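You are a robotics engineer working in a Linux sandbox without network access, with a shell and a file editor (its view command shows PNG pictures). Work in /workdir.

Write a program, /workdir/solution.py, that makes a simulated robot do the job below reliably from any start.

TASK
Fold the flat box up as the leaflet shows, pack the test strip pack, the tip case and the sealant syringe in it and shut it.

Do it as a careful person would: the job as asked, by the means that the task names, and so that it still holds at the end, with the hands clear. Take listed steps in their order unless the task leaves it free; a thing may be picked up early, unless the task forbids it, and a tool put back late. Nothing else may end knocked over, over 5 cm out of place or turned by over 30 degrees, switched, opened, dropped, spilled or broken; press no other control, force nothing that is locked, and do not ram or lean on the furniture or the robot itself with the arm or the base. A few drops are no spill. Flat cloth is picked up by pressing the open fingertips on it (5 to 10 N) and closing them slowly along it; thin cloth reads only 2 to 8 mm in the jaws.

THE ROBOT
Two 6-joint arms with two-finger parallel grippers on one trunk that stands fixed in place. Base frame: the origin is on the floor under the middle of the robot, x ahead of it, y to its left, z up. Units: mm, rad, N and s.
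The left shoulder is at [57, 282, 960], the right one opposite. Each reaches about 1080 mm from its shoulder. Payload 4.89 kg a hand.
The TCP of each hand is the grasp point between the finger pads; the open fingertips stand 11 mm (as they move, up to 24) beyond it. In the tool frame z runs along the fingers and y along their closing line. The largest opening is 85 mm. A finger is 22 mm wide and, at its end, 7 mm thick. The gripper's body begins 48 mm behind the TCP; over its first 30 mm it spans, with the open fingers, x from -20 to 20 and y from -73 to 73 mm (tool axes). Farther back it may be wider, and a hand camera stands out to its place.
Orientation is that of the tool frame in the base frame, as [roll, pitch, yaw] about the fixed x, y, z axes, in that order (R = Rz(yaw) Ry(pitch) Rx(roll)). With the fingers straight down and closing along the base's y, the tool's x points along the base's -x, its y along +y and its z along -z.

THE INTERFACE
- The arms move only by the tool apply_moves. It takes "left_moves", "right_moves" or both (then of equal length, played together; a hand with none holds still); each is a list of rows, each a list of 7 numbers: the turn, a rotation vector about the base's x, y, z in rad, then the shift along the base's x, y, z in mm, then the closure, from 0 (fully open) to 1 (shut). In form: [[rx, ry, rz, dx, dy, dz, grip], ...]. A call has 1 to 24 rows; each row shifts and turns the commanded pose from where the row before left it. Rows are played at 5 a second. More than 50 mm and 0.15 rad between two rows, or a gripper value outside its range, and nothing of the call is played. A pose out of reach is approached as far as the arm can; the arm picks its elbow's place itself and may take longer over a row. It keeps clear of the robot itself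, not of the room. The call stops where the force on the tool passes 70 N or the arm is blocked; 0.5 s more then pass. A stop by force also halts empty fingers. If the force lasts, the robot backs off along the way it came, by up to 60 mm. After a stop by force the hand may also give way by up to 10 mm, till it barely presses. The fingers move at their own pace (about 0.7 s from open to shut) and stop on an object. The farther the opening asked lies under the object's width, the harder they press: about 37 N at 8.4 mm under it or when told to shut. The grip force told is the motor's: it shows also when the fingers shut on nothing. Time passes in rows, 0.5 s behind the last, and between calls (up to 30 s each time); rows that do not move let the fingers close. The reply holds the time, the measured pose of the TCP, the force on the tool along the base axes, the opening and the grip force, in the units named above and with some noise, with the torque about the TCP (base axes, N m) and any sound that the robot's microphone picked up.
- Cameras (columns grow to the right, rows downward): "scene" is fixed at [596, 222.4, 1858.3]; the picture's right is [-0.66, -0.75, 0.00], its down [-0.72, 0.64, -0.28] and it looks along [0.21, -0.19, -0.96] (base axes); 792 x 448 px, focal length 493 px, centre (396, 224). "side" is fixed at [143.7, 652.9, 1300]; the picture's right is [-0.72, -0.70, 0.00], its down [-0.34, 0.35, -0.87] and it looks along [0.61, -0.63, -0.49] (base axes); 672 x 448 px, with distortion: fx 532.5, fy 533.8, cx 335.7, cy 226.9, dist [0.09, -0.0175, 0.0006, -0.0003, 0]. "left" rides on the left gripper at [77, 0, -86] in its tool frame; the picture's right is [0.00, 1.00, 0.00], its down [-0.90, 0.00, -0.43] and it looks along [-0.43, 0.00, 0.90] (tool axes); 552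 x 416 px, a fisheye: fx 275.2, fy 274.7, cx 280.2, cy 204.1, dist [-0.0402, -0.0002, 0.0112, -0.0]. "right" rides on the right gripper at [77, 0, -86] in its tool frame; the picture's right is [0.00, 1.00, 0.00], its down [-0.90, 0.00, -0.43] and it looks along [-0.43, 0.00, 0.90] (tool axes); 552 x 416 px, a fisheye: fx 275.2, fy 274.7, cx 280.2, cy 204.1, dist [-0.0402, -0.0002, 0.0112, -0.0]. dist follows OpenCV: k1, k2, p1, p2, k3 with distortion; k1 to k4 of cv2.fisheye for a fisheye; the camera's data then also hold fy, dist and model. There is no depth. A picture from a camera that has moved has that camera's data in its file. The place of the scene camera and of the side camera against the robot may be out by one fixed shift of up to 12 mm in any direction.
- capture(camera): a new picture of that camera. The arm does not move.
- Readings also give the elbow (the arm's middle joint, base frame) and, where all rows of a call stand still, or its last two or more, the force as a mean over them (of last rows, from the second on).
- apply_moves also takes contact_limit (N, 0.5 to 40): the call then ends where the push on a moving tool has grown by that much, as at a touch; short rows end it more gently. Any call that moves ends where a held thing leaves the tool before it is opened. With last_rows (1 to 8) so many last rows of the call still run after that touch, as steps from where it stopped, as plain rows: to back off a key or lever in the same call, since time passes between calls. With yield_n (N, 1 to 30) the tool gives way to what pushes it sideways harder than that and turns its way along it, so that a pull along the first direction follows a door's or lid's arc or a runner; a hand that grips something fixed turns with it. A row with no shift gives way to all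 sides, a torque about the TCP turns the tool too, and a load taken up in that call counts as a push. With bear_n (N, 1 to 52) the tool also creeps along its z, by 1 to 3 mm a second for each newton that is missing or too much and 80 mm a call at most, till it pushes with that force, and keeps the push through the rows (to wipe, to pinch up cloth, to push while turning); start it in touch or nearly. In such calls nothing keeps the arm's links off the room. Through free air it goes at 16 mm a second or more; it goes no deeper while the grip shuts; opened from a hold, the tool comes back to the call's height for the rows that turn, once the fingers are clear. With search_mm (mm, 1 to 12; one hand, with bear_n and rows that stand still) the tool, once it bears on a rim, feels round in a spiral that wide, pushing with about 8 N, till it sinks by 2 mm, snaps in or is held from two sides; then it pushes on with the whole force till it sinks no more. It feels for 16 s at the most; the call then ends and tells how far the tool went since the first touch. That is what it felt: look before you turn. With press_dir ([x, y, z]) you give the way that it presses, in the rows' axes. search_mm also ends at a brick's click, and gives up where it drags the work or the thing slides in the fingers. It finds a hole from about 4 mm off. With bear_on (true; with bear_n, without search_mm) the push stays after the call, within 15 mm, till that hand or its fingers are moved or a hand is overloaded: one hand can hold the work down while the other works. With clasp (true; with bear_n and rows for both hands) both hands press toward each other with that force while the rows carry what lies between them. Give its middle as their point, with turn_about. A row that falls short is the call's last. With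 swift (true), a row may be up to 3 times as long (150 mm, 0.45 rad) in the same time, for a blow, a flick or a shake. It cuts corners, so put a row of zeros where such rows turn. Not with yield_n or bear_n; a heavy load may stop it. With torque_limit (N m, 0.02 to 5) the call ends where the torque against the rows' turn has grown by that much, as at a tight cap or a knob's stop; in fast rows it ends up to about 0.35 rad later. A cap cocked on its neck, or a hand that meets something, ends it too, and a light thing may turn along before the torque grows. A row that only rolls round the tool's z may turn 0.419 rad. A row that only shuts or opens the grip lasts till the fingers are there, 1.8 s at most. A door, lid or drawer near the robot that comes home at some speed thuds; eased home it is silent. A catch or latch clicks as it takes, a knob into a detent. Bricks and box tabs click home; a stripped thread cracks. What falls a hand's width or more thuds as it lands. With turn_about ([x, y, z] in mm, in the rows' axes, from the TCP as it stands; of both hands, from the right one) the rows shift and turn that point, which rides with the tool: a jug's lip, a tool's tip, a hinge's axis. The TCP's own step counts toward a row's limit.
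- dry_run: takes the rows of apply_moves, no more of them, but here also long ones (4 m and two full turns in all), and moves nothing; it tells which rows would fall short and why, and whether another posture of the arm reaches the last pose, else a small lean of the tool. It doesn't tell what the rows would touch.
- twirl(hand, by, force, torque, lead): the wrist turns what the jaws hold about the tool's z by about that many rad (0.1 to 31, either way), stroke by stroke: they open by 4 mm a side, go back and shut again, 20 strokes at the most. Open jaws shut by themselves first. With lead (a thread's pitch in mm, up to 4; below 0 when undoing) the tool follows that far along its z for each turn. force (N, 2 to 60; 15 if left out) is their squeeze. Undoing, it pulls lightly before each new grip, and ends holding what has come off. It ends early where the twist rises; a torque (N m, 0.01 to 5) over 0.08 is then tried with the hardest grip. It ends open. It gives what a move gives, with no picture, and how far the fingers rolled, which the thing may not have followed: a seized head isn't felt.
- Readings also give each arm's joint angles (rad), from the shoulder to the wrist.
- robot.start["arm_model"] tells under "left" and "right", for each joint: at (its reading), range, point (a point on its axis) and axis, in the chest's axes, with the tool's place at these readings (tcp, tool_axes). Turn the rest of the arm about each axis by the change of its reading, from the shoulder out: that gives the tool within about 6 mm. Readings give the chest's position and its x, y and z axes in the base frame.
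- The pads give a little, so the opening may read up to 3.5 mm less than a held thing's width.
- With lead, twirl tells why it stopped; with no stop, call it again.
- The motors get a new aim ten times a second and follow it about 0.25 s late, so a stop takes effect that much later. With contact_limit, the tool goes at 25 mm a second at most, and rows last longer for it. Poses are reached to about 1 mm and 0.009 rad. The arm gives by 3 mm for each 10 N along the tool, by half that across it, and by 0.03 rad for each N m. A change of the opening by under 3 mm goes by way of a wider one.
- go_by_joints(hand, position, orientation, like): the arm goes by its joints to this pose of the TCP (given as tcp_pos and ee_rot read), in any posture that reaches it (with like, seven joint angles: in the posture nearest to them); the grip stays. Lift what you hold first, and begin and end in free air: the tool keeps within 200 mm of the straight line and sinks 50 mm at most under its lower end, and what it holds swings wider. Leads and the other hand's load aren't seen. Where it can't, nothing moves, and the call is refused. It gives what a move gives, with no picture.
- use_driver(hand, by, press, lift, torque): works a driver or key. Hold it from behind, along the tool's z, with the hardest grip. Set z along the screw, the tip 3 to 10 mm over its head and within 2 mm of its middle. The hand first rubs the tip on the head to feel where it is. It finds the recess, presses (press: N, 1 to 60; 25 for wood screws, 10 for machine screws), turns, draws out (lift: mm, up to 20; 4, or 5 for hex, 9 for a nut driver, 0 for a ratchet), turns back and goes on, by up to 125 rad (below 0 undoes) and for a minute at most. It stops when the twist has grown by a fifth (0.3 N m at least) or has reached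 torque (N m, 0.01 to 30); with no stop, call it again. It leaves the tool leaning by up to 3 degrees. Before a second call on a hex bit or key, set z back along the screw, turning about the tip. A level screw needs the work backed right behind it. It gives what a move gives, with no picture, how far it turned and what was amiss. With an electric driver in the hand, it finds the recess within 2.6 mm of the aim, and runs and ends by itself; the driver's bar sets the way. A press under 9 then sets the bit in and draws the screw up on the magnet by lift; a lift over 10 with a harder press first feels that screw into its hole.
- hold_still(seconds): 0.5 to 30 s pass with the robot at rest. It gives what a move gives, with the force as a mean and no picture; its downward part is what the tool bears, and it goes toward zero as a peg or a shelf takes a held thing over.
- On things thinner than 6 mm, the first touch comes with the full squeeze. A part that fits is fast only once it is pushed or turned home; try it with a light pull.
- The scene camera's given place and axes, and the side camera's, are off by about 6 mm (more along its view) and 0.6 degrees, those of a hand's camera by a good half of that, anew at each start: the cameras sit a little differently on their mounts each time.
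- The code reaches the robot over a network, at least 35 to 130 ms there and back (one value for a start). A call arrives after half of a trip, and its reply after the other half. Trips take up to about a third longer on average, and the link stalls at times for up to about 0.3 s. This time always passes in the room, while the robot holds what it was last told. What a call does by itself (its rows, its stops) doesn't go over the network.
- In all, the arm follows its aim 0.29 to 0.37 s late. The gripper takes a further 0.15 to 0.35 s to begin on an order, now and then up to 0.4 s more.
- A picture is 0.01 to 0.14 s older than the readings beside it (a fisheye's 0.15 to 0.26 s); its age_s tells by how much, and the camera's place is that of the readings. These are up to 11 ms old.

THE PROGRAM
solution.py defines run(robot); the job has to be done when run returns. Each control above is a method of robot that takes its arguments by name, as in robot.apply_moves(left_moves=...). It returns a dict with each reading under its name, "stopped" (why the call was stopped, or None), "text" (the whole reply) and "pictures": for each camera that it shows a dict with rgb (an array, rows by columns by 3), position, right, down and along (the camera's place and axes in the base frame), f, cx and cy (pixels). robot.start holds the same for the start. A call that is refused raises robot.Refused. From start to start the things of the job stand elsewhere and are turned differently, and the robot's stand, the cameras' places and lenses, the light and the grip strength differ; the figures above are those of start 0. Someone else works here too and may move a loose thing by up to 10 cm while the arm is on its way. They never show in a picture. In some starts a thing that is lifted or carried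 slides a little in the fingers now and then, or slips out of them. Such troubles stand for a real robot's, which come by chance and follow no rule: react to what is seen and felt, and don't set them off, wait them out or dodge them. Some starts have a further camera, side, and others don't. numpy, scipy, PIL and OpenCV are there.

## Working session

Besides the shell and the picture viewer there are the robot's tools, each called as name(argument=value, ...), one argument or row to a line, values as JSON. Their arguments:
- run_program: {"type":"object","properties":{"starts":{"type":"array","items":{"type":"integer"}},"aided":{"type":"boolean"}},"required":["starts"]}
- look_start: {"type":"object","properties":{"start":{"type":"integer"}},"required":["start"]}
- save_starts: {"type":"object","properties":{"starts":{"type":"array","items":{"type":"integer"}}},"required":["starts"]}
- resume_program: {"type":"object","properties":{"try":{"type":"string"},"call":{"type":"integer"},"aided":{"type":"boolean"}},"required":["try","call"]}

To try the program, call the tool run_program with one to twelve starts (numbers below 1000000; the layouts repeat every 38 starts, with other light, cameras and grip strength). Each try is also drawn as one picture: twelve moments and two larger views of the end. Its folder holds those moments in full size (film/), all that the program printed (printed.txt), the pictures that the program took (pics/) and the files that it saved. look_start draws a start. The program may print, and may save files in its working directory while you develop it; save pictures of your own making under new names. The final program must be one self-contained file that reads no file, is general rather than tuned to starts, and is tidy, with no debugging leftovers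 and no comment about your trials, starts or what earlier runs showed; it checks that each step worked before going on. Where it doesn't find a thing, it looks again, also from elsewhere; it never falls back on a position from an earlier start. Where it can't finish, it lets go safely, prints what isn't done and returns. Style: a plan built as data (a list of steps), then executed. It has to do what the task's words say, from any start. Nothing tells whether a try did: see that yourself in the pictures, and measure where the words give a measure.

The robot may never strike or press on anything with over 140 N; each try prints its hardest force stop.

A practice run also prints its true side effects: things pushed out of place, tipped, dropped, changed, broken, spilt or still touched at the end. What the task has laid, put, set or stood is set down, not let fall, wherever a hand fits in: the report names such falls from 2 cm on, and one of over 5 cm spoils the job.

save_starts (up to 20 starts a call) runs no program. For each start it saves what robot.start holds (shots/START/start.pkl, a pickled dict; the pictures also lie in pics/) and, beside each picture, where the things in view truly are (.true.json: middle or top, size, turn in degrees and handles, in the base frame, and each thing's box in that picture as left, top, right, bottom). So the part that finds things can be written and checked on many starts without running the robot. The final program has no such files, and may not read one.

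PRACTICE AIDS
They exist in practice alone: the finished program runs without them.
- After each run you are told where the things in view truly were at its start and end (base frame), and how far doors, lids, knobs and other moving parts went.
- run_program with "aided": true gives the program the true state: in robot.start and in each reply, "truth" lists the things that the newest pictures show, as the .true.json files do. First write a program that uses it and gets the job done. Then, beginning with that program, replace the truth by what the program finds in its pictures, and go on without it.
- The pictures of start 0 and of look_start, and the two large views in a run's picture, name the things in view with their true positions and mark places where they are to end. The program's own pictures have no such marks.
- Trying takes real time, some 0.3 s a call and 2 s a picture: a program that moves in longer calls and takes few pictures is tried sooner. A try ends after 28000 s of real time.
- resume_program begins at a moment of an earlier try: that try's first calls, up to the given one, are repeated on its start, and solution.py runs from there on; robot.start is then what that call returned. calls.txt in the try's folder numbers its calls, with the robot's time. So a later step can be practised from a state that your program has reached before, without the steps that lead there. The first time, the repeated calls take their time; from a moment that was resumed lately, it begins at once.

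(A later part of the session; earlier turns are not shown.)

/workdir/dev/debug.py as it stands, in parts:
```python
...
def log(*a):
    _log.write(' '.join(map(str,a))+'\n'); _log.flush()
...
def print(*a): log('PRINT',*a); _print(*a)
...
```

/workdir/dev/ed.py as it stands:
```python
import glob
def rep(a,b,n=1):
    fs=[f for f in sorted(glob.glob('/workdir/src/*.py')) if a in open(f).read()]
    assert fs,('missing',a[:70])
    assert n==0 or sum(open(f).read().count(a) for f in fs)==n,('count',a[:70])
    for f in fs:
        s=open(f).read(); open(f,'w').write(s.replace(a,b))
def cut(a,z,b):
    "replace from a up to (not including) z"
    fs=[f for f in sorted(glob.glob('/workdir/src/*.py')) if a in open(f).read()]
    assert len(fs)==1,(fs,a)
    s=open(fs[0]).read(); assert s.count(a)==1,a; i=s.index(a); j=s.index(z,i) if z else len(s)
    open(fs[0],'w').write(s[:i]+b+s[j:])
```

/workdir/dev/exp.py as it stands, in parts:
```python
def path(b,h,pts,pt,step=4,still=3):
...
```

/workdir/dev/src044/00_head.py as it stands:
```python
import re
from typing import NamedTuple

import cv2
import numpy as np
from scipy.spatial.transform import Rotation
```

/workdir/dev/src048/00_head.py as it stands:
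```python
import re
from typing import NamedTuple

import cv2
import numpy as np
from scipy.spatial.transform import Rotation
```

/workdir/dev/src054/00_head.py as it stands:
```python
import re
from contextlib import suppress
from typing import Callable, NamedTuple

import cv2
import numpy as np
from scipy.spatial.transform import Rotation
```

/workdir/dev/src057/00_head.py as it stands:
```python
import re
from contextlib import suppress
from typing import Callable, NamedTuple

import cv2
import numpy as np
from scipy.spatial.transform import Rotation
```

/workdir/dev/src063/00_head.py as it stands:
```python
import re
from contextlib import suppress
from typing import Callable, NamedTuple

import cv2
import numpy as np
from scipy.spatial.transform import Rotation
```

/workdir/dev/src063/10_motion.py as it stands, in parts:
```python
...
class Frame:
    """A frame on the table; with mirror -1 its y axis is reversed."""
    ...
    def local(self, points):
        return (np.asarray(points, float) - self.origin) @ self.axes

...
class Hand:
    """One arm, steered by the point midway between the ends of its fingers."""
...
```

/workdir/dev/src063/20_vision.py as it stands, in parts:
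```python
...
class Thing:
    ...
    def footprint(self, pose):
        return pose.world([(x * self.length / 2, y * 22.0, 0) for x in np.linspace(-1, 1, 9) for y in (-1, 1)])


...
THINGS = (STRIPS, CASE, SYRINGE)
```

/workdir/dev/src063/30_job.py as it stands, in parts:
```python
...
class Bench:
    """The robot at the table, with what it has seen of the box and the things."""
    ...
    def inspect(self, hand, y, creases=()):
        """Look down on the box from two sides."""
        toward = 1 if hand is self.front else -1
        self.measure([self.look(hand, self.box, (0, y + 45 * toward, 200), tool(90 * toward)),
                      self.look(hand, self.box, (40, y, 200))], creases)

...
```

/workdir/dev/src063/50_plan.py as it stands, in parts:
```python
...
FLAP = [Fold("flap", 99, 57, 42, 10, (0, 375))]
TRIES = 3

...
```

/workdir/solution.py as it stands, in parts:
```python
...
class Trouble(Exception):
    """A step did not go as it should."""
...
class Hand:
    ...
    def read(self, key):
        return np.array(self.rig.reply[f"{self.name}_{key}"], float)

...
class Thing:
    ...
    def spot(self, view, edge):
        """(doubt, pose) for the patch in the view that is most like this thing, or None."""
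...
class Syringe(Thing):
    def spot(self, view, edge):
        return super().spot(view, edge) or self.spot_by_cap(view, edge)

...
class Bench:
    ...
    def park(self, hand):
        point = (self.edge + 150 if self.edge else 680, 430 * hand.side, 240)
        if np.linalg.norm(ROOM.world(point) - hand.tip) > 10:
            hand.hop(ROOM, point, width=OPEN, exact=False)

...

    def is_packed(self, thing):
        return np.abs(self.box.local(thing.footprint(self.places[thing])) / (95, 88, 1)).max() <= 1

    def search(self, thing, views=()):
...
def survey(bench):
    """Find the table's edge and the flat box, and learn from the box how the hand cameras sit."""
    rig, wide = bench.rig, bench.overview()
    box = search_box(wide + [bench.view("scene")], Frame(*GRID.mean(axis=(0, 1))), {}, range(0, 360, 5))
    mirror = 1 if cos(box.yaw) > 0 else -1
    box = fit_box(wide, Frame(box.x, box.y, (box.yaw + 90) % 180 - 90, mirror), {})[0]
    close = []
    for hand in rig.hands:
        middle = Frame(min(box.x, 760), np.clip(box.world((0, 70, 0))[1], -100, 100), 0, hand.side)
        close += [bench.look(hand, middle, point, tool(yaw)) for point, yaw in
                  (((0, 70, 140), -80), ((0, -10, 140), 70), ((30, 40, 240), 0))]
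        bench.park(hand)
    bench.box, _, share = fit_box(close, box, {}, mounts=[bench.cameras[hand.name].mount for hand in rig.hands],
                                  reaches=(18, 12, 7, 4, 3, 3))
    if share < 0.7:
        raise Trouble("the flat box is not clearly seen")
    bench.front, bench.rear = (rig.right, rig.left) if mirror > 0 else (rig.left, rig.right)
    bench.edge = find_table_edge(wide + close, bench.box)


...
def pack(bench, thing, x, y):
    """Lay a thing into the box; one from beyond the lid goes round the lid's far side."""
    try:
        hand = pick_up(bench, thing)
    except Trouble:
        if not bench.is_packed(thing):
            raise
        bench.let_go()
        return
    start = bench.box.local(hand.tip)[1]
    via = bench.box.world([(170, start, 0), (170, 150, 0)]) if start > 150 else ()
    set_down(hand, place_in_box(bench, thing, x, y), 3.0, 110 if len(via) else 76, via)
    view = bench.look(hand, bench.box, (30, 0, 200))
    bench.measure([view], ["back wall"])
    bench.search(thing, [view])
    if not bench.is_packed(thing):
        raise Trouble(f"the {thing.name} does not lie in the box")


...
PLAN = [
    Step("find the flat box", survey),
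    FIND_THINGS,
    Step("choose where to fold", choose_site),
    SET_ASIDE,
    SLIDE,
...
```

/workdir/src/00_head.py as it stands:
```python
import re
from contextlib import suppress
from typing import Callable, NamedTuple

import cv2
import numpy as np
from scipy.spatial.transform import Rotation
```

```bash
cd /workdir && dev/br 063 | sed -E 's/([-0-9,]+;) \1/\1/g' | grep -v 'PRINT The box'; grep -c 'out of reach' runs/063*/log.txt | tr '\n' ' '
```

```text
== 063_start101 23:19
|S0@0 |S1@21 |S2@25 |S3@25 |S4@48 |S5@72 92,92; |S6@120 91,91; |S7@165 53,53; |S8@212 43,22; |S9@248 90,90,88; |S10@324 94,94,55; |S11@382 35; |S12@420 35; |S13@440 35; |S14@502 35; |S15@521 35,0; 
PRINT pack the tip case: the fingers do not get down beside the tip case
PRINT pack the tip case: the right arm stopped in row 11 (right hand): the held thing left the tool; the commanded pose is now the measured one
== 063_start102 23:19
|S0@0 |S1@21 |S2@25 |S3@25 |S4@25 |S5@49 93,91; |S6@97 92,92; |S7@142 51,55; |S8@189 49,13; |S9@225 90,92,89; |S10@304 95,96,57; |S11@366 35; |S12@405 34; |S13@426 35; |S14@447 35; |S15@466 33,3; 
FIT#5 707.3 -113.4 14.1 q0.64  true (700, -109, 741, 14, 0)
== 063_start103 23:19
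|S0@0 |S1@23 |S2@27 |S3@27 |S4@27 |S5@52 93,92; |S6@98 92,91; |S7@143 54,52; |S8@192 45,19; |S9@230 90,90,87; 91,90,87; |S10@320 94,96,56; |S11@380 36; |S12@418 35; |S13@438 35; |S14@460 35; |S15@480 36,-1; 
== 063_start104 23:19
|S0@0 |S1@21 |S2@25 |S3@25 |S4@49 |S5@74 92,91; |S6@119 92,92; |S7@163 51,55; |S8@209 51,12; |S9@245 90,91,89; |S10@320 95,94,55; |S11@378 35; |S12@416 35; |S13@436 34; |S14@457 34; |S15@500 32,4; 
PRINT pack the sealant syringe: the sealant syringe is not between the fingers
== 063_start105 23:19
|S0@0 |S1@21 |S2@25 |S3@25 |S4@25 |S5@46 94,92; |S6@94 91,92; |S7@138 54,53; |S8@183 47,17; |S9@217 91,91,89; |S10@288 94,96,59; |S11@346 35; |S12@384 36; |S13@406 35; |S14@426 35; |S15@444 34,2; 
== 063_start106 23:19
|S0@0 |S1@21 |S2@34 |S3@34 |S4@34 |S5@56 92,93; |S6@102 91,93; |S7@146 52,54; 51,54; |S8@193 4,-5; 3,-4; 49,14; |S9@266 91,91,87; |S10@341 95,96,56; |S11@402 35; |S12@442 35; |S13@481 35; |S14@503 35; |S15@523 33,3; 
PRINT pack the test strip pack: the fingers do not get down beside the test strip pack
== 063_start78 23:19
|S0@0 |S1@21 |S2@25 |S3@25 |S4@52 |S5@73 93,92; |S6@120 91,92; |S7@165 51,55; |S8@211 47,18; |S9@247 90,91,89; |S10@318 96,93,57; |S11@377 35; |S12@416 35; |S13@438 34; |S14@458 34; |S15@476 32,3; 
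== 063_start94 23:19
|S0@0 |S1@22 |S2@26 |S3@26 |S4@26 |S5@48 92,93; |S6@93 91,91; |S7@138 53,54; |S8@183 47,17; |S9@219 91,91,89; |S10@289 96,95,58; |S11@345 35; |S12@382 34; |S13@402 35; |S14@421 35; |S15@438 33,3; 
runs/063_start101/log.txt:0 runs/063_start102/log.txt:0 runs/063_start103/log.txt:0 runs/063_start104/log.txt:0 runs/063_start105/log.txt:0 runs/063_start106/log.txt:0 runs/063_start78/log.txt:0 runs/063_start94/log.txt:0 
```

```bash
cd /workdir && W=130 dev/st 063_start101 13 '=|!!|PRINT' ; W=130 dev/st 063_start104 14 '=|!!|PRINT' | head -6; W=130 dev/st 063_start106 12 '=|!!|PRINT' | head -6; dev/st 063_start106 1 '.'
```

```text
== 063_start101
#448 1055s r 228,422,59 F 1,0,1 w64 case=(779,-302,750,30,0) 
#449 1058s r 228,422,20 F -1,0,2 w64 !! stopped in row 2 (right hand): the force on the tool changed by as much as was asked; the 
#450 1059s r 227,423,20 F -0,1,1 w64 case=(778,-302,750,30,0) 
PRINT pack the tip case: the fingers do not get down beside the tip case
#467 1093s r 172,385,6 F 0,-0,-0 w44 case=(777,-301,750,30,0) 
#468 1095s r 172,385,4 F -0,-1,0 w44 case=(777,-300,750,30,0) 
#469 1096s r 172,383,110 F 0,-0,0 w44 case=(777,-299,857,30,0) 
#470 1099s r 171,249,110 F 0,1,-0 w0 case=(775,-298,750,4,0) !! heard: thud stopped in row 11 (right hand): the held thing left th
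PRINT pack the tip case: the right arm stopped in row 11 (right hand): the held thing left the tool; the commanded pose is now the
#490 1136s r 168,383,6 F 0,-0,-0 w44 case=(774,-297,750,4,0) 
#491 1138s r 168,382,4 F 0,-0,0 w44 case=(775,-296,750,4,0) 
#492 1140s r 167,383,111 F 0,0,1 w44 case=(774,-297,857,4,0) 
#493 1143s r 46,3,112 F 0,-0,-1 w44 case=(658,85,858,-1,0) 
#494 1145s r 48,4,109 F 0,-0,-0 w44 case=(660,83,856,-1,0) 
#495 1146s r 47,5,111 F -0,-0,0 w44 case=(660,83,857,-1,0) 
#496 1151s r 47,7,7 F -0,0,2 w44 case=(660,81,753,-1,0) !! stopped in row 5 (right hand): the force on the tool changed by as much
== 063_start104
#464 1088s r 116,-288,5 F 0,0,-0 w40 syringe=(754,-436,750,-89,0) 
PRINT pack the sealant syringe: the sealant syringe is not between the fingers
#488 1130s r 94,-346,5 F -0,-0,1 w20 syringe=(754,-436,750,-90,0) 
#489 1132s r 94,-346,5 F 0,1,1 w20 syringe=(754,-435,750,-90,0) 
#490 1133s r 93,-347,76 F 1,-0,-0 w20 syringe=(753,-436,821,-90,0) 
== 063_start106
#451 1129s l 38,506,12 F 1,1,1 w65 pack=(626,280,749,-156,0) !! stopped in row 3 (left hand): the force on the tool changed by as 
PRINT pack the test strip pack: the fingers do not get down beside the test strip pack
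#470 1166s l 18,424,5 F 0,-0,0 w45 pack=(626,279,749,-155,0) 
#472 1170s l 17,423,109 F -0,0,-1 w45 pack=(626,278,855,-155,0) 
#473 1174s l -28,54,110 F 0,-1,-2 w45 pack=(582,-91,856,-179,0) 
== 063_start106
STEP 1 find the things call 21 edge 501.25
#22 44s l 274,529,241 F 1,-1,0 w85 
#23 46s r -175,-207,240 F -0,1,-0 w85 
#24 cap left 
#25 cap right 
#26 48s l 404,604,240 F -1,-0,-0 w85 
#27 cap left 
#28 51s l 265,382,242 F 0,0,0 w85 
#29 cap left 
#30 56s l 123,149,239 F 1,0,-0 w85 
#31 cap left 
#32 60s l 275,528,239 F -1,0,-0 w85 
#33 62s r -184,-354,240 F -0,-0,1 w85 
#34 cap right 
```

```bash
cd /workdir && sed -i 's/^TRIES = 3/TRIES = 5/' src/50_plan.py && cat > dev/x2.txt <<'E'
_hop=Hand.hop; _mv=[(30,-70,7),(-25,75,-6)]
_ms=Bench.measure
def measure(self,views,creases=()):
    _ms(self,views,creases)
    import inspect
    if len(_mv)==2 and inspect.stack()[1].function=='slide_to_site':
        d=_mv.pop(0); b=self.box; self.box=Frame(b.x+d[0]*.3,b.y+d[1]*.3,b.yaw+d[2],b.mirror); log('PRINT INJ')
Bench.measure=measure
_hold=Bench.hold
def hold(self,hand,y,force):
    if _mv:
        d=_mv.pop(0); b=self.box; self.box=Frame(b.x-d[0],b.y+d[1],b.yaw+d[2],b.mirror); s=self.site; self.site=Frame(s.x,s.y+d[1],0,s.mirror); log('PRINT INJ')
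    return _hold(self,hand,y,force)
Bench.hold=hold
E
X="$(cat dev/x2.txt)" dev/mk 063_start105 4 5
```

```text
/workdir/runs/063_start105 call 25
```

resume_program(
  try="063_start105",
  call=25,
  aided=true,
)

```text
start 105: the program ran to its end; ended at 373 s after 140 calls; force stops 0; side effects: none; picture: runs/064_start105/film.png
truly, at the start (base frame, mm): flat box middle [773.0, -140.0, 741.0], turned 10.0 degrees; test strip pack middle [918.0, 317.0, 749.0], turned 156.0 degrees; flat box inside top [773.0, -138.0, 743.0], turned 10.0 degrees; tip case middle [654.0, -383.0, 750.0], turned -119.0 degrees; sealant syringe middle [976.0, -483.0, 750.0], turned -51.0 degrees; flat box lid flap middle [712.0, 191.0, 741.0], turned to 0.0 degrees (shut 90.0, open 0.0); flat box left lid wing middle [621.0, 68.0, 741.0], turned to 0.0 degrees (shut 90.0, open 0.0); flat box left front ear middle [675.0, -278.0, 741.0], turned to -0.0 degrees (shut 90.0, open 0.0); flat box lid middle [731.0, 85.0, 741.0], turned to 0.0 degrees (shut 90.0, open 0.0); flat box right lid wing middle [841.0, 109.0, 741.0], turned to 0.0 degrees (shut 90.0, open 0.0); flat box left back ear middle [632.0, -48.0, 741.0], turned to 0.0 degrees (shut 90.0, open 0.0); flat box back wall middle [752.0, -25.0, 741.0], turned to -0.0 degrees (shut 90.0, open 0.0); flat box left side middle [653.0, -162.0, 741.0], turned to 0.0 degrees (shut 90.0, open 0.0); flat box inner wall middle [805.0, -312.0, 741.0], turned to -0.0 degrees (shut 90.0, open 0.0); flat box wall top middle [800.0, -284.0, 741.0], turned to -0.0 degrees (shut 90.0, open 0.0); flat box front wall middle [795.0, -255.0, 741.0], turned to -0.0 degrees (shut 90.0, open 0.0)
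truly, at the end (base frame, mm): flat box middle [668.0, -28.0, 741.0], turned 0.0 degrees; test strip pack middle [918.0, 317.0, 749.0], turned 156.0 degrees; flat box inside top [668.0, -26.0, 743.0], turned 0.0 degrees; tip case middle [653.0, -384.0, 750.0], turned -118.0 degrees; sealant syringe middle [976.0, -483.0, 750.0], turned -51.0 degrees; flat box right back ear middle [790.0, 61.0, 770.0], turned to 91.0 degrees (shut 90.0, open 0.0); flat box right side middle [790.0, -27.0, 742.0], turned to 0.0 degrees (shut 90.0, open 0.0); flat box back wall middle [668.0, 89.0, 742.0], turned to 0.0 degrees (shut 90.0, open 0.0); flat box front wall middle [669.0, -145.0, 741.0], turned to -0.0 degrees (shut 90.0, open 0.0); flat box right front ear middle [791.0, -145.0, 742.0], turned to 0.1 degrees (shut 90.0, open 0.0); flat box left back ear middle [546.0, 59.0, 770.0], turned to 90.5 degrees (shut 90.0, open 0.0); flat box wall top middle [669.0, -174.0, 742.0], turned to 0.1 degrees (shut 90.0, open 0.0); flat box left side middle [546.0, -29.0, 742.0], turned to 0.0 degrees (shut 90.0, open 0.0); flat box inner wall middle [669.0, -202.0, 742.0], turned to 0.0 degrees (shut 90.0, open 0.0); flat box left front ear middle [547.0, -146.0, 742.0], turned to 0.1 degrees (shut 90.0, open 0.0); flat box lid middle [667.0, 201.0, 742.0], turned to -0.0 degrees (shut 90.0, open 0.0)
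truly, parts that move: flat box lid flap turns from 90 (shut) to 0 (open) degrees: 0 at the start, 0 to 0.1 on the way, -0 at the end; flat box left lid wing turns from 90 (shut) to 0 (open) degrees: 0 at the start, -0.1 to 0 on the way, -0 at the end; flat box left front ear turns from 90 (shut) to 0 (open) degrees: -0 at the start, -0 to 0.1 on the way, 0.1 at the end; flat box lid turns from 90 (shut) to 0 (open) degrees: 0 at the start, -0.1 to 0 on the way, -0 at the end; flat box right lid wing turns from 90 (shut) to 0 (open) degrees: 0 at the start, -0.1 to 0.1 on the way, -0 at the end; flat box left back ear turns from 90 (shut) to 0 (open) degrees: 0 at the start, 0 to 155.9 on the way, 90.5 at the end; flat box back wall turns from 90 (shut) to 0 (open) degrees: -0 at the start, -0 to 0.1 on the way, 0 at the end; flat box left side turns from 90 (shut) to 0 (open) degrees: 0 at the start, 0 to 0.1 on the way, 0 at the end
slide the flat box into place: the flat box is not where it was left
fold up the back ears: the box has been moved
The box is folded, packed and shut.
```

```bash
cd /workdir && grep -E 'STEP|PRINT|FIT|box=|!!' runs/064*/log.txt | cut -c1-120 | head -50
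```

```text
start  box=(773,-140,741,10,0) pack=(918,317,749,156,0) case=(654,-383,750,-119,0) syringe=(976,-483,750,-51,0)
STEP 4 slide the flat box into place call 25 edge 548.75
FIT#27 773.2 -140.7 10.8 q0.99  true (773, -140, 741, 10, 0)
PRINT INJ
#31 61s r -82,-194,2 F -0,-1,6 w71 box=(773,-140,742,10,0) 
#36 75s r -82,-193,3 F -3,3,8 w46 box=(775,-140,742,11,0) 
#37 77s l 71,352,3 F 1,-1,1 w44 box=(776,-141,742,11,0) !! stopped in row 5 (left hand): the held thing left the tool; t
#38 79s l 71,352,3 F 0,-0,0 w45 box=(776,-141,741,11,0) 
#39 81s l 71,352,3 F 1,0,8 w46 box=(776,-141,742,11,0) 
#40 86s l 84,392,3 F -1,-3,7 w46 box=(746,-107,742,5,0) case=(653,-384,750,-118,0) 
#41 90s l 87,405,3 F 1,-3,8 w46 box=(734,-95,742,4,0) 
#43 94s l 70,352,9 F 0,-0,-1 w70 box=(734,-96,741,3,0) 
FIT#48 681.2 -99.9 3.5 q0.14  true (734, -96, 741, 3, 0)
FIT#48 733.6 -96.3 3.6 q0.99  true (734, -96, 741, 3, 0)
PRINT slide the flat box into place: the flat box is not where it was left
FIT#59 734.0 -96.6 3.5 q0.99  true (734, -96, 741, 3, 0)
#66 143s r -83,-193,0 F 1,1,1 w46 box=(735,-95,742,3,0) 
#67 147s l 70,353,0 F -1,3,3 w45 box=(734,-97,742,4,0) 
#68 151s l 29,349,0 F 2,4,3 w45 box=(671,-100,742,0,0) 
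#69 153s r -83,-193,9 F -0,-0,0 w71 box=(671,-101,742,0,0) 
FIT#75 671.0 -101.4 0.7 q0.98  true (671, -101, 742, 0, 0)
STEP 5 fold up the back ears call 75 edge 548.75
PRINT INJ
#79 175s r -0,-61,3 F -0,-1,4 w84 box=(671,-101,741,0,0) 
FIT#84 671.6 -43.4 0.8 q0.27  true (671, -101, 741, 0, 0)
FIT#84 672.3 -101.7 0.7 q0.79  true (671, -101, 741, 0, 0)
PRINT fold up the back ears: the box has been moved
#88 193s r 14,14,14 F 0,1,-2 w84 box=(668,-101,741,0,0) 
FIT#96 668.1 -102.1 0.7 q0.99  true (668, -101, 741, 0, 0)
#106 234s r -82,-193,0 F -1,1,4 w45 box=(670,-101,741,1,0) 
#107 236s l 71,354,0 F 1,2,0 w44 box=(669,-102,742,1,0) !! stopped in row 5 (left hand): the held thing left the tool; t
#108 237s l 71,354,0 F 2,2,1 w45 box=(669,-102,741,1,0) 
#110 241s l 71,363,0 F -1,-1,3 w45 box=(668,-93,741,1,0) !! stopped in row 6 (right hand): the held thing left the tool;
#110 241s r -82,-184,-0 F -0,-1,0 w48 !! stopped in row 6 (right hand): the held thing left the tool; the commanded pose
#111 242s l 71,363,0 F -1,1,1 w45 box=(668,-93,742,1,0) 
#113 247s l 77,429,0 F 1,3,2 w45 box=(670,-26,741,0,0) 
#114 249s r -83,-194,9 F -0,0,-0 w70 box=(671,-27,741,0,0) 
FIT#120 670.8 -27.2 0.7 q0.99  true (671, -27, 741, 0, 0)
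FIT#128 671.2 -27.5 0.8 q0.85  true (671, -27, 741, 0, 0)
#131 290s l -127,158,-3 F 0,10,1 w0 box=(670,-27,741,1,0) 
#148 334s l 127,151,24 F 3,8,2 w0 box=(670,-28,741,0,0) RBE=25 
#156 355s r -4,-61,5 F -1,-0,1 w83 box=(668,-28,741,0,0) !! stopped in row 7 (right hand): the held thing left the tool;
FIT#165 667.3 -28.7 0.7 q0.99 {'near back ear': 93, 'far back ear': 93} true (668, -28, 741, 0, 0)
FIT#165 667.3 -28.7 0.7 q0.99 {'near back ear': 93, 'far back ear': 93} true (668, -28, 741, 0, 0)
PRINT The box is folded, packed and shut.
```

```bash
cd /workdir && cat src/*.py > /tmp/sol.py && python3 - <<'E'
import sys,glob; sys.path.insert(0,'/tmp')
from sol import *
R={t.name:[] for t in THINGS}
for d in sorted(glob.glob('/workdir/runs/048*')+glob.glob('/workdir/runs/057*')+glob.glob('/workdir/runs/063*')):
    if '057_start94' in d: continue
    s=[eval(l) for l in open(d+'/states.txt')][-1][1]
    b=Frame(*s['box'])
    for t in THINGS:
        f=b.local(t.footprint(Frame(*s['places'][t.name])))
        R[t.name].append([*f.min(0)[:2],*f.max(0)[:2]])
for k,v in R.items():
    v=np.array(v); print(k,len(v),v.min(0).round(),v.mean(0).round(),v.max(0).round())
E
```

```text
test strip pack 23 [-87.  30.  24.  75.] [-81.  33.  30.  79.] [-74.  38.  37.  83.]
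tip case 23 [ 10. -23.  80.  22.] [ 14. -19.  85.  26.] [ 17. -14.  88.  30.]
sealant syringe 23 [-80. -65.  32. -19.] [-77. -62.  35. -17.] [-73. -59.  40. -14.]
```

```bash
cd /workdir && python3 - <<'E'
import sys; sys.path.insert(0,'dev')
from ed import *
rep('''    def is_packed(self, thing):
        return np.abs(self.box.local(thing.footprint(self.places[thing])) / (95, 88, 1)).max() <= 1
''','''    def is_packed(self, thing, slack=0.0):
        """Whether the thing lies in the tray, clear of where the lid's wings and flap go."""
        return (np.abs(self.box.local(thing.footprint(self.places[thing]))[:, :2]) - (91, 88)).max() <= slack
''')
rep("        if not bench.is_packed(thing):\n            raise\n","        if not bench.is_packed(thing, slack=10):\n            raise\n")
rep('''            bench.park(hand)


def slide_to_site''','''            bench.park(hand)
            if np.linalg.norm(bench.places[thing].origin - spot.origin) > 25:
                raise Trouble(f"the {thing.name} does not lie where it was put")


def slide_to_site''')
E
python3 dev/mock.py 0 2>&1 | tail -3; python3 -m pyflakes /tmp/sol.py 2>&1 | head; cat src/*.py > solution.py; awk 'length>130' solution.py | wc -l; wc solution.py; cp -r src dev/src065; ls start0 start0/pics
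```

```text
  trouble the sealant syringe does not lie in the box
pack the sealant syringe 441 964 764
shut the lid 487 1076 865
python3.13: No module named pyflakes
3
 1269  7423 60781 solution.py
start0:
pics

start0/pics:
000_left.json
000_left.png
000_right.json
000_right.png
000_scene.json
000_scene.png
000_side.json
000_side.png
```

View /workdir/runs/063_start101/film.png

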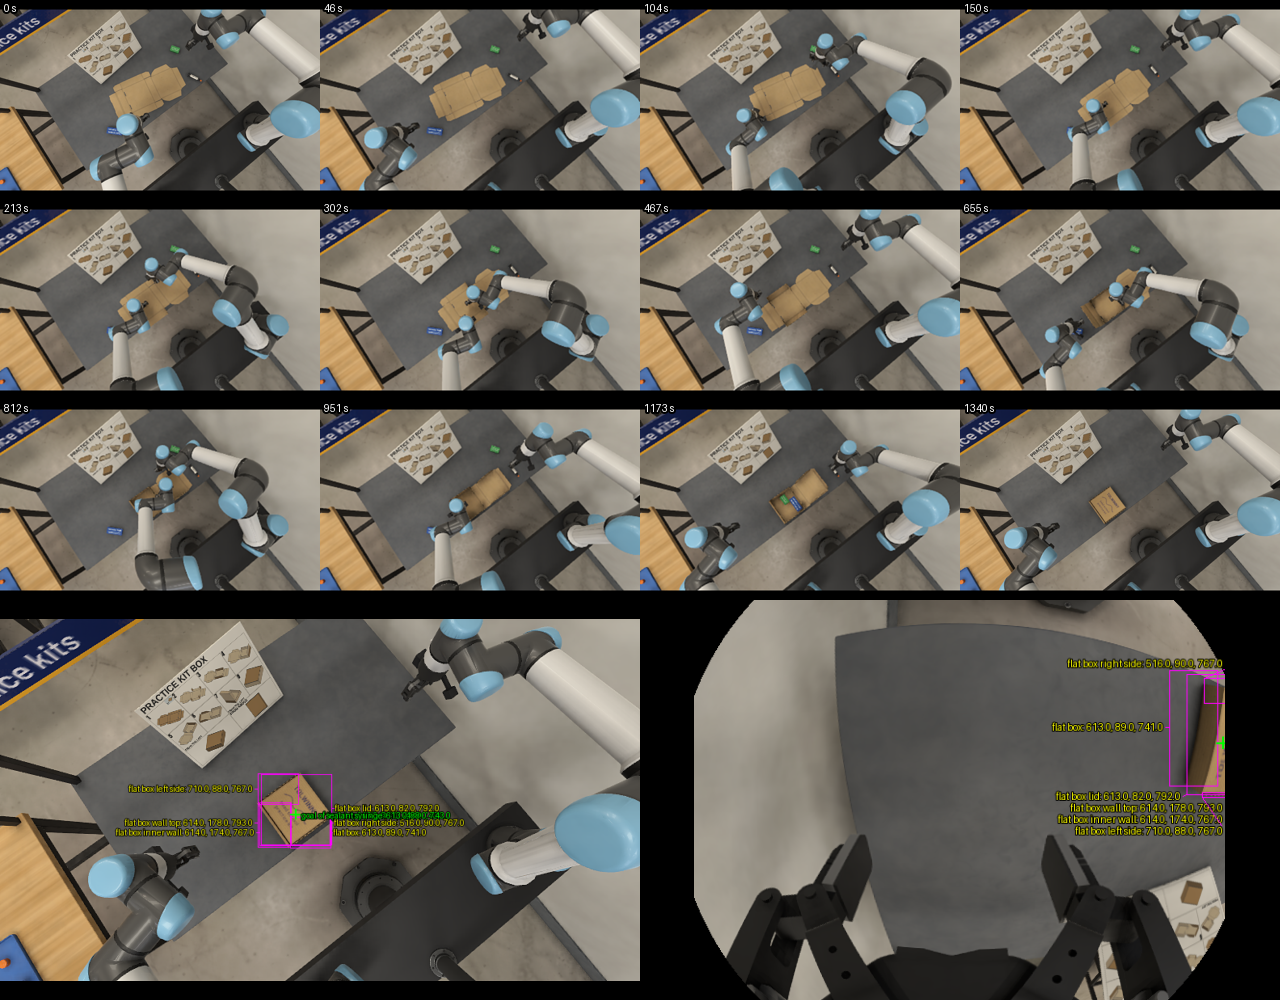

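```bash
cd /workdir && find . /tmp -maxdepth 2 -iname '*leaf*' 2>/dev/null | head; ls *.png dev/*.png 2>/dev/null | head -20
```

```text
./view/leaf.png
```

View /workdir/view/leaf.png

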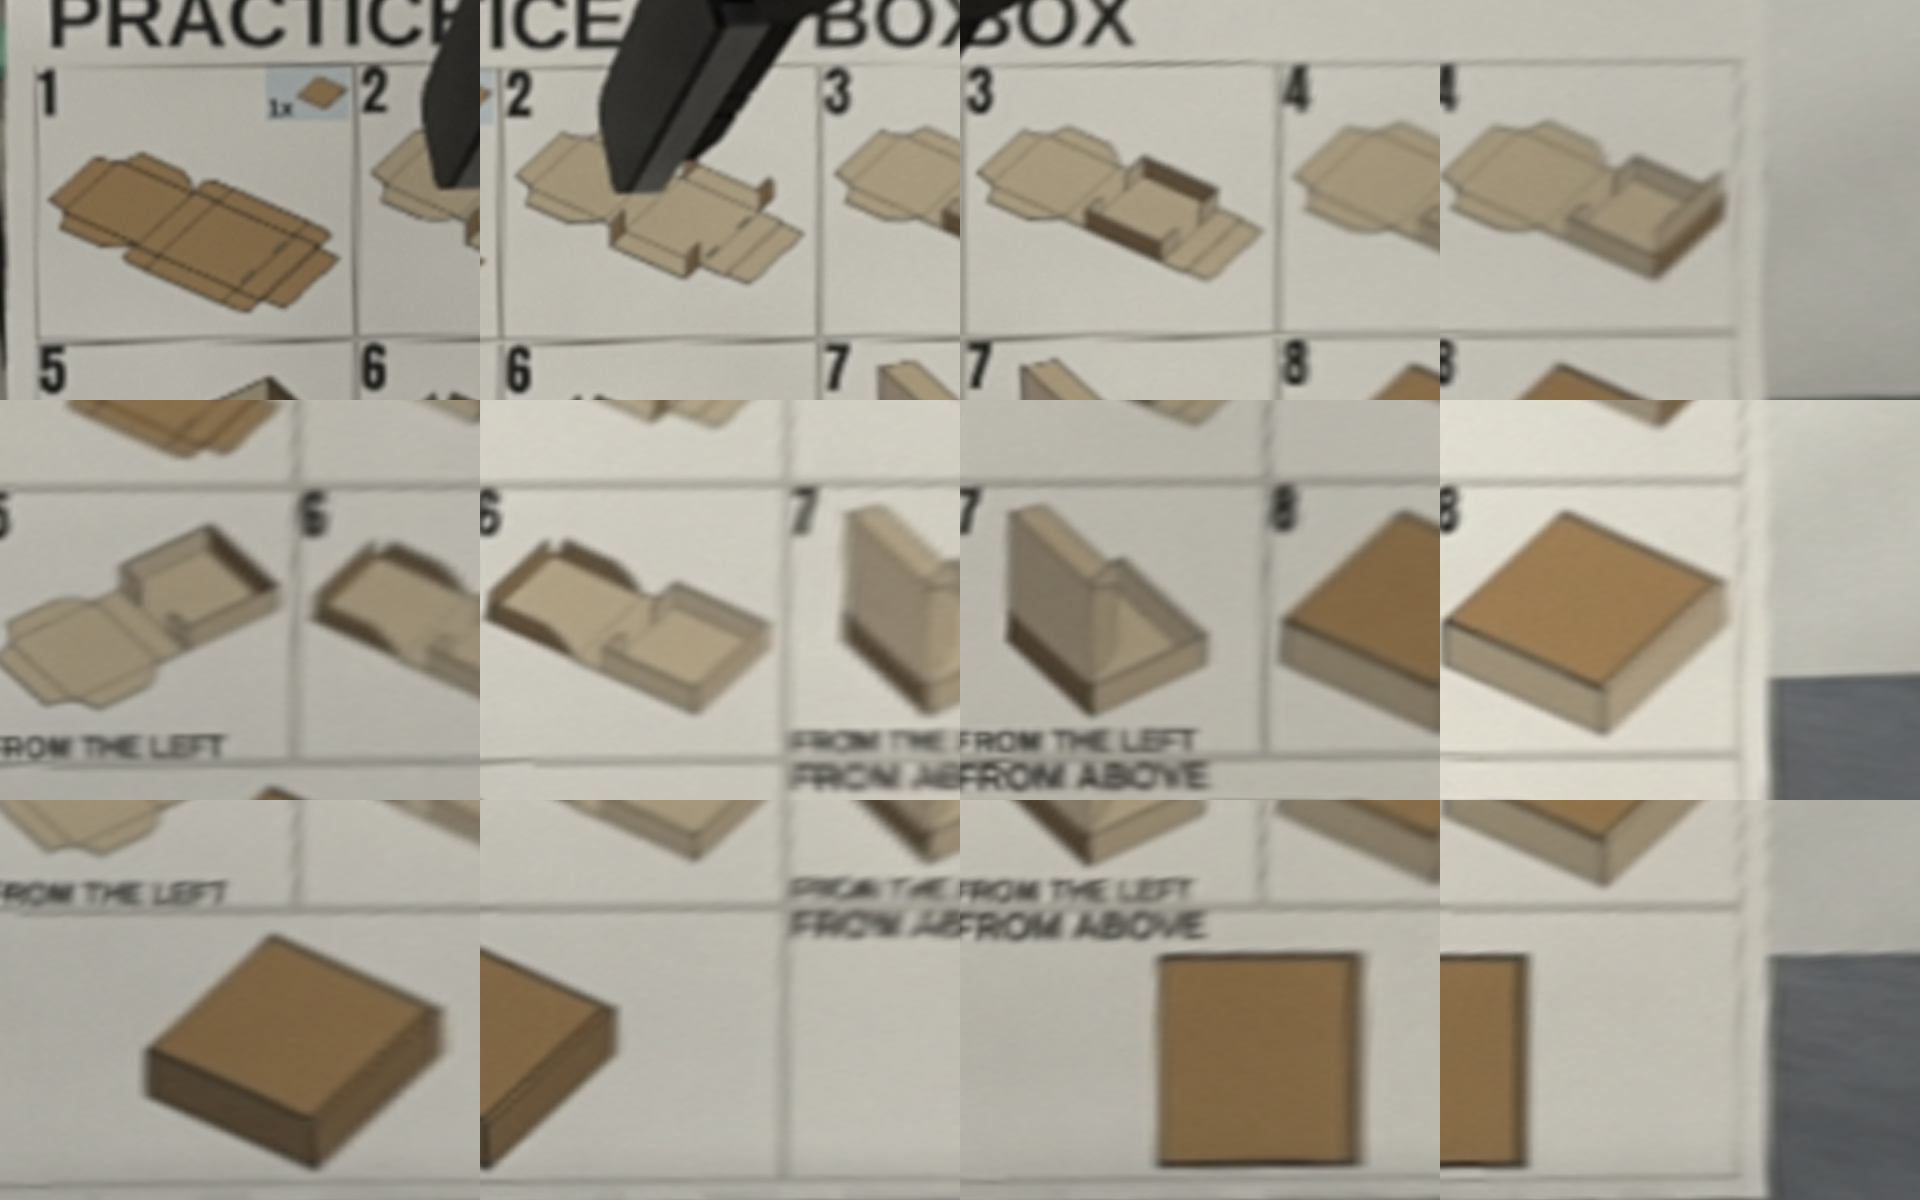

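```bash
cd /workdir && python3 - <<'E'
s=open('src/00_head.py').read()
if not s.startswith('"""'):
    open('src/00_head.py','w').write('''"""Fold up the flat box, pack the test strip pack, the tip case and the sealant syringe in it and shut it.

The file goes from the arms over the box's shape and the cameras to the single steps; PLAN, at its end, lists them.
Lengths are in mm, angles in degrees and forces in N. Of the two hands, the "front" one is on the side of the box's
front wall and the "rear" one on the side of its lid.
"""
'''+s)
E
cat src/*.py > solution.py; python3 - <<'E'
import ast,re,collections
src=open('/workdir/solution.py').read(); t=ast.parse(src)
words=collections.Counter(re.findall(r'\w+',src))
names=set()
for n in ast.walk(t):
    if isinstance(n,(ast.FunctionDef,ast.ClassDef)): names.add(n.name)
    if isinstance(n,ast.Name) and isinstance(n.ctx,ast.Store): names.add(n.id)
    if isinstance(n,ast.Attribute) and isinstance(n.ctx,ast.Store): names.add(n.attr)
print('unused',[n for n in names if words[n]<2])
for f in ast.walk(t):
    if isinstance(f,ast.FunctionDef):
        ld={n.id for n in ast.walk(f) if isinstance(n,ast.Name) and isinstance(n.ctx,ast.Load)}
        st={n.id for n in ast.walk(f) if isinstance(n,ast.Name) and isinstance(n.ctx,ast.Store)}|{a.arg for a in f.args.args}
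        u=st-ld-{'_','self'}
        if u: print(f.name,u)
print([ (i+1,len(l)) for i,l in enumerate(src.split('\n')) if len(l)>130], re.findall(r'truth|open\(|pickle',src))
E
```

```text
unused ['run']
settle {'view'}
[(479, 136), (508, 135), (861, 136)] []
```

run_program(
  starts=[107,108,109,110,112,2031,5417,40213,77780,310999],
)

```text
start 107: the program ran to its end; ended at 1064 s after 464 calls; force stops 0; side effects: none; picture: runs/065_start107/film.png
truly, at the start (base frame, mm): flat box middle [734.0, 62.0, 741.0], turned 33.0 degrees; test strip pack middle [694.0, 450.0, 749.0], turned 26.0 degrees; flat box inside top [733.0, 63.0, 743.0], turned 33.0 degrees; tip case middle [770.0, -240.0, 750.0], turned 166.0 degrees; sealant syringe middle [617.0, -245.0, 750.0], turned 81.0 degrees; flat box left front ear middle [695.0, -103.0, 741.0], turned to -0.0 degrees (shut 90.0, open 0.0); flat box lid flap middle [551.0, 345.0, 741.0], turned to 0.0 degrees (shut 90.0, open 0.0); flat box lid middle [610.0, 254.0, 741.0], turned to 0.0 degrees (shut 90.0, open 0.0); flat box left lid wing middle [514.0, 197.0, 741.0], turned to 0.0 degrees (shut 90.0, open 0.0); flat box left side middle [631.0, -4.0, 741.0], turned to 0.0 degrees (shut 90.0, open 0.0); flat box right lid wing middle [702.0, 318.0, 741.0], turned to 0.0 degrees (shut 90.0, open 0.0); flat box inner wall middle [828.0, -85.0, 741.0], turned to -0.0 degrees (shut 90.0, open 0.0); flat box wall top middle [813.0, -61.0, 741.0], turned to -0.0 degrees (shut 90.0, open 0.0); flat box front wall middle [797.0, -37.0, 741.0], turned to -0.0 degrees (shut 90.0, open 0.0); flat box back wall middle [670.0, 160.0, 741.0], turned to -0.0 degrees (shut 90.0, open 0.0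); flat box left back ear middle [568.0, 94.0, 741.0], turned to 0.0 degrees (shut 90.0, open 0.0)
truly, at the end (base frame, mm): flat box middle [608.0, -11.0, 741.0], turned 0.0 degrees; test strip pack middle [694.0, 450.0, 749.0], turned 26.0 degrees; flat box inside top [608.0, -10.0, 743.0], turned 0.0 degrees; tip case middle [737.0, -320.0, 750.0], turned 180.0 degrees; sealant syringe middle [619.0, -396.0, 750.0], turned 90.0 degrees; flat box lid flap middle [609.0, 325.0, 741.0], turned to 0.0 degrees (shut 90.0, open 0.0); flat box lid middle [608.0, 218.0, 741.0], turned to -0.0 degrees (shut 90.0, open 0.0); flat box right lid wing middle [720.0, 221.0, 742.0], turned to 0.1 degrees (shut 90.0, open 0.0); flat box left lid wing middle [497.0, 222.0, 742.0], turned to 0.1 degrees (shut 90.0, open 0.0); flat box wall top middle [607.0, -138.0, 782.0], turned to 47.3 degrees (shut 90.0, open 0.0); flat box inner wall middle [607.0, -116.0, 799.0], turned to 53.8 degrees (shut 90.0, open 0.0); flat box front wall middle [607.0, -120.0, 760.0], turned to 46.9 degrees (shut 90.0, open 0.0); flat box right front ear middle [694.0, -99.0, 779.0], turned to 91.4 degrees (shut 90.0, open 0.0); flat box back wall middle [608.0, 106.0, 741.0], turned to 0.0 degrees (shut 90.0, open 0.0); flat box right back ear middle [695.0, 77.0, 779.0], turned to 90.2 degrees (shut 90.0, open 0.0); flat box left front ear middle [521.0, -98.0, 779.0], turned to 91.4 degrees (shut 90.0, open 0.0)
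truly, parts that move: flat box left front ear turns from 90 (shut) to 0 (open) degrees: -0 at the start, -0 to 157.1 on the way, 91.4 at the end; flat box lid flap turns from 90 (shut) to 0 (open) degrees: 0 at the start, 0 to 0 on the way, 0 at the end; flat box lid turns from 90 (shut) to 0 (open) degrees: 0 at the start, -0.2 to 0.3 on the way, -0 at the end; flat box left lid wing turns from 90 (shut) to 0 (open) degrees: 0 at the start, -0.6 to 1 on the way, 0.1 at the end; flat box left side turns from 90 (shut) to 0 (open) degrees: 0 at the start, 0 to 92 on the way, 56.1 at the end; flat box right lid wing turns from 90 (shut) to 0 (open) degrees: 0 at the start, -0.1 to 0.1 on the way, 0.1 at the end; flat box inner wall turns from 90 (shut) to 0 (open) degrees: -0 at the start, -1.6 to 110.4 on the way, 53.8 at the end; flat box wall top turns from 90 (shut) to 0 (open) degrees: -0 at the start, -0 to 97.9 on the way, 47.3 at the end
roll the front wall over into its slots: something is in the way of the right hand
roll the front wall over into its slots: the box does not look as it should
roll the front wall over into its slots: the box does not look as it should
roll the front wall over into its slots: the box does not look as it should
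roll the front wall over into its slots: the box does not look as it should
Not done: roll the front wall over into its slots; fold up the lid's wings and flap; fold up the back wall; pack the test strip pack; pack the tip case; pack the sealant syringe; shut the lid

start 108: the program ran to its end; ended at 1245 s after 530 calls; force stops 0; side effects: none; picture: runs/065_start108/film.png
truly, at the start (base frame, mm): flat box middle [761.0, -109.0, 741.0], turned 161.0 degrees; test strip pack middle [679.0, 321.0, 749.0], turned -60.0 degrees; flat box inside top [760.0, -110.0, 743.0], turned 161.0 degrees; tip case middle [901.0, -457.0, 750.0], turned 128.0 degrees; sealant syringe middle [795.0, -481.0, 750.0], turned 173.0 degrees; flat box right front ear middle [683.0, 42.0, 741.0], turned to -0.0 degrees (shut 90.0, open 0.0); flat box inner wall middle [817.0, 56.0, 741.0], turned to -0.0 degrees (shut 90.0, open 0.0); flat box wall top middle [808.0, 30.0, 741.0], turned to -0.0 degrees (shut 90.0, open 0.0); flat box right side middle [645.0, -69.0, 741.0], turned to 0.0 degrees (shut 90.0, open 0.0); flat box front wall middle [799.0, 2.0, 741.0], turned to -0.0 degrees (shut 90.0, open 0.0); flat box lid flap middle [651.0, -427.0, 741.0], turned to 0.0 degrees (shut 90.0, open 0.0); flat box right back ear middle [607.0, -180.0, 741.0], turned to 0.0 degrees (shut 90.0, open 0.0); flat box left front ear middle [914.0, -37.0, 741.0], turned to -0.0 degrees (shut 90.0, open 0.0); flat box lid middle [686.0, -326.0, 741.0], turned to 0.0 degrees (shut 90.0, open 0.0); flat box right lid wing middle [579.0, -293.0, 741.0], turned to 0.0 degrees (shut 90.0, open 0.0); flat box left lid wing middle [791.0, -365.0, 741.0], turned to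 0.0 degrees (shut 90.0, open 0.0)
truly, at the end (base frame, mm): flat box middle [713.0, 29.0, 741.0], turned 179.0 degrees; test strip pack middle [686.0, -21.0, 752.0], turned -1.0 degrees; flat box inside top [713.0, 27.0, 743.0], turned 179.0 degrees; tip case middle [759.0, 25.0, 753.0], turned 179.0 degrees; sealant syringe middle [694.0, 71.0, 753.0], turned 89.0 degrees; flat box wall top middle [714.0, 118.0, 793.0], turned to 89.8 degrees (shut 90.0, open 0.0); flat box front wall middle [714.0, 121.0, 767.0], turned to 89.4 degrees (shut 90.0, open 0.0); flat box left front ear middle [781.0, 117.0, 767.0], turned to 89.6 degrees (shut 90.0, open 0.0); flat box inner wall middle [714.0, 114.0, 767.0], turned to 89.4 degrees (shut 90.0, open 0.0); flat box lid flap middle [714.0, 109.0, 772.0], turned to 87.3 degrees (shut 90.0, open 0.0); flat box right front ear middle [646.0, 118.0, 767.0], turned to 89.6 degrees (shut 90.0, open 0.0); flat box back wall middle [712.0, -64.0, 767.0], turned to 87.5 degrees (shut 90.0, open 0.0); flat box left back ear middle [780.0, -60.0, 767.0], turned to 89.5 degrees (shut 90.0, open 0.0); flat box right back ear middle [643.0, -59.0, 767.0], turned to 89.5 degrees (shut 90.0, open 0.0)
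truly, parts that move: flat box right front ear turns from 90 (shut) to 0 (open) degrees: -0 at the start, -0 to 155.4 on the way, 89.6 at the end; flat box inner wall turns from 90 (shut) to 0 (open) degrees: -0 at the start, -0.4 to 111.2 on the way, 89.4 at the end; flat box wall top turns from 90 (shut) to 0 (open) degrees: -0 at the start, -0 to 97.7 on the way, 89.8 at the end; flat box right side turns from 90 (shut) to 0 (open) degrees: 0 at the start, -0.1 to 92 on the way, 89.2 at the end; flat box front wall turns from 90 (shut) to 0 (open) degrees: -0 at the start, -0 to 90.5 on the way, 89.4 at the end; flat box lid flap turns from 90 (shut) to 0 (open) degrees: 0 at the start, 0 to 101.7 on the way, 87.3 at the end; flat box right back ear turns from 90 (shut) to 0 (open) degrees: 0 at the start, 0 to 158.2 on the way, 89.5 at the end; flat box left front ear turns from 90 (shut) to 0 (open) degrees: -0 at the start, -0 to 156.5 on the way, 89.6 at the end
The box is folded, packed and shut.

start 109: the program ran to its end; ended at 1321 s after 561 calls; force stops 0; side effects: none; picture: runs/065_start109/film.png
truly, at the start (base frame, mm): flat box middle [787.0, -75.0, 741.0], turned -23.0 degrees; test strip pack middle [679.0, 456.0, 749.0], turned 85.0 degrees; flat box inside top [787.0, -74.0, 743.0], turned -23.0 degrees; tip case middle [596.0, -262.0, 750.0], turned 111.0 degrees; sealant syringe middle [696.0, -340.0, 750.0], turned 18.0 degrees; flat box inner wall middle [718.0, -236.0, 741.0], turned to -0.0 degrees (shut 90.0, open 0.0); flat box wall top middle [729.0, -210.0, 741.0], turned to -0.0 degrees (shut 90.0, open 0.0); flat box left front ear middle [628.0, -135.0, 741.0], turned to -0.0 degrees (shut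 90.0, open 0.0); flat box front wall middle [740.0, -183.0, 741.0], turned to -0.0 degrees (shut 90.0, open 0.0); flat box left lid wing middle [776.0, 183.0, 741.0], turned to 0.0 degrees (shut 90.0, open 0.0); flat box left back ear middle [721.0, 80.0, 741.0], turned to 0.0 degrees (shut 90.0, open 0.0); flat box right front ear middle [852.0, -232.0, 741.0], turned to -0.0 degrees (shut 90.0, open 0.0); flat box lid middle [878.0, 135.0, 741.0], turned to 0.0 degrees (shut 90.0, open 0.0); flat box lid flap middle [920.0, 234.0, 741.0], turned to 0.0 degrees (shut 90.0, open 0.0); flat box left side middle [675.0, -27.0, 741.0], turned to 0.0 degrees (shut 90.0, open 0.0); flat box back wall middle [833.0, 32.0, 741.0], turned to -0.0 degrees (shut 90.0, open 0.0)
truly, at the end (base frame, mm): flat box middle [658.0, -31.0, 741.0], turned -2.0 degrees; test strip pack middle [633.0, 26.0, 752.0], turned -2.0 degrees; flat box inside top [659.0, -29.0, 743.0], turned -2.0 degrees; tip case middle [703.0, -28.0, 753.0], turned 178.0 degrees; sealant syringe middle [635.0, -71.0, 753.0], turned 88.0 degrees; flat box wall top middle [655.0, -120.0, 792.0], turned to 90.6 degrees (shut 90.0, open 0.0); flat box right front ear middle [722.0, -122.0, 767.0], turned to 89.6 degrees (shut 90.0, open 0.0); flat box front wall middle [655.0, -123.0, 767.0], turned to 89.4 degrees (shut 90.0, open 0.0); flat box inner wall middle [655.0, -116.0, 767.0], turned to 88.6 degrees (shut 90.0, open 0.0); flat box lid flap middle [655.0, -111.0, 770.0], turned to 87.0 degrees (shut 90.0, open 0.0); flat box left front ear middle [588.0, -117.0, 767.0], turned to 89.6 degrees (shut 90.0, open 0.0); flat box back wall middle [662.0, 62.0, 767.0], turned to 87.5 degrees (shut 90.0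, open 0.0); flat box right back ear middle [730.0, 55.0, 767.0], turned to 89.5 degrees (shut 90.0, open 0.0); flat box left back ear middle [594.0, 60.0, 767.0], turned to 89.4 degrees (shut 90.0, open 0.0)
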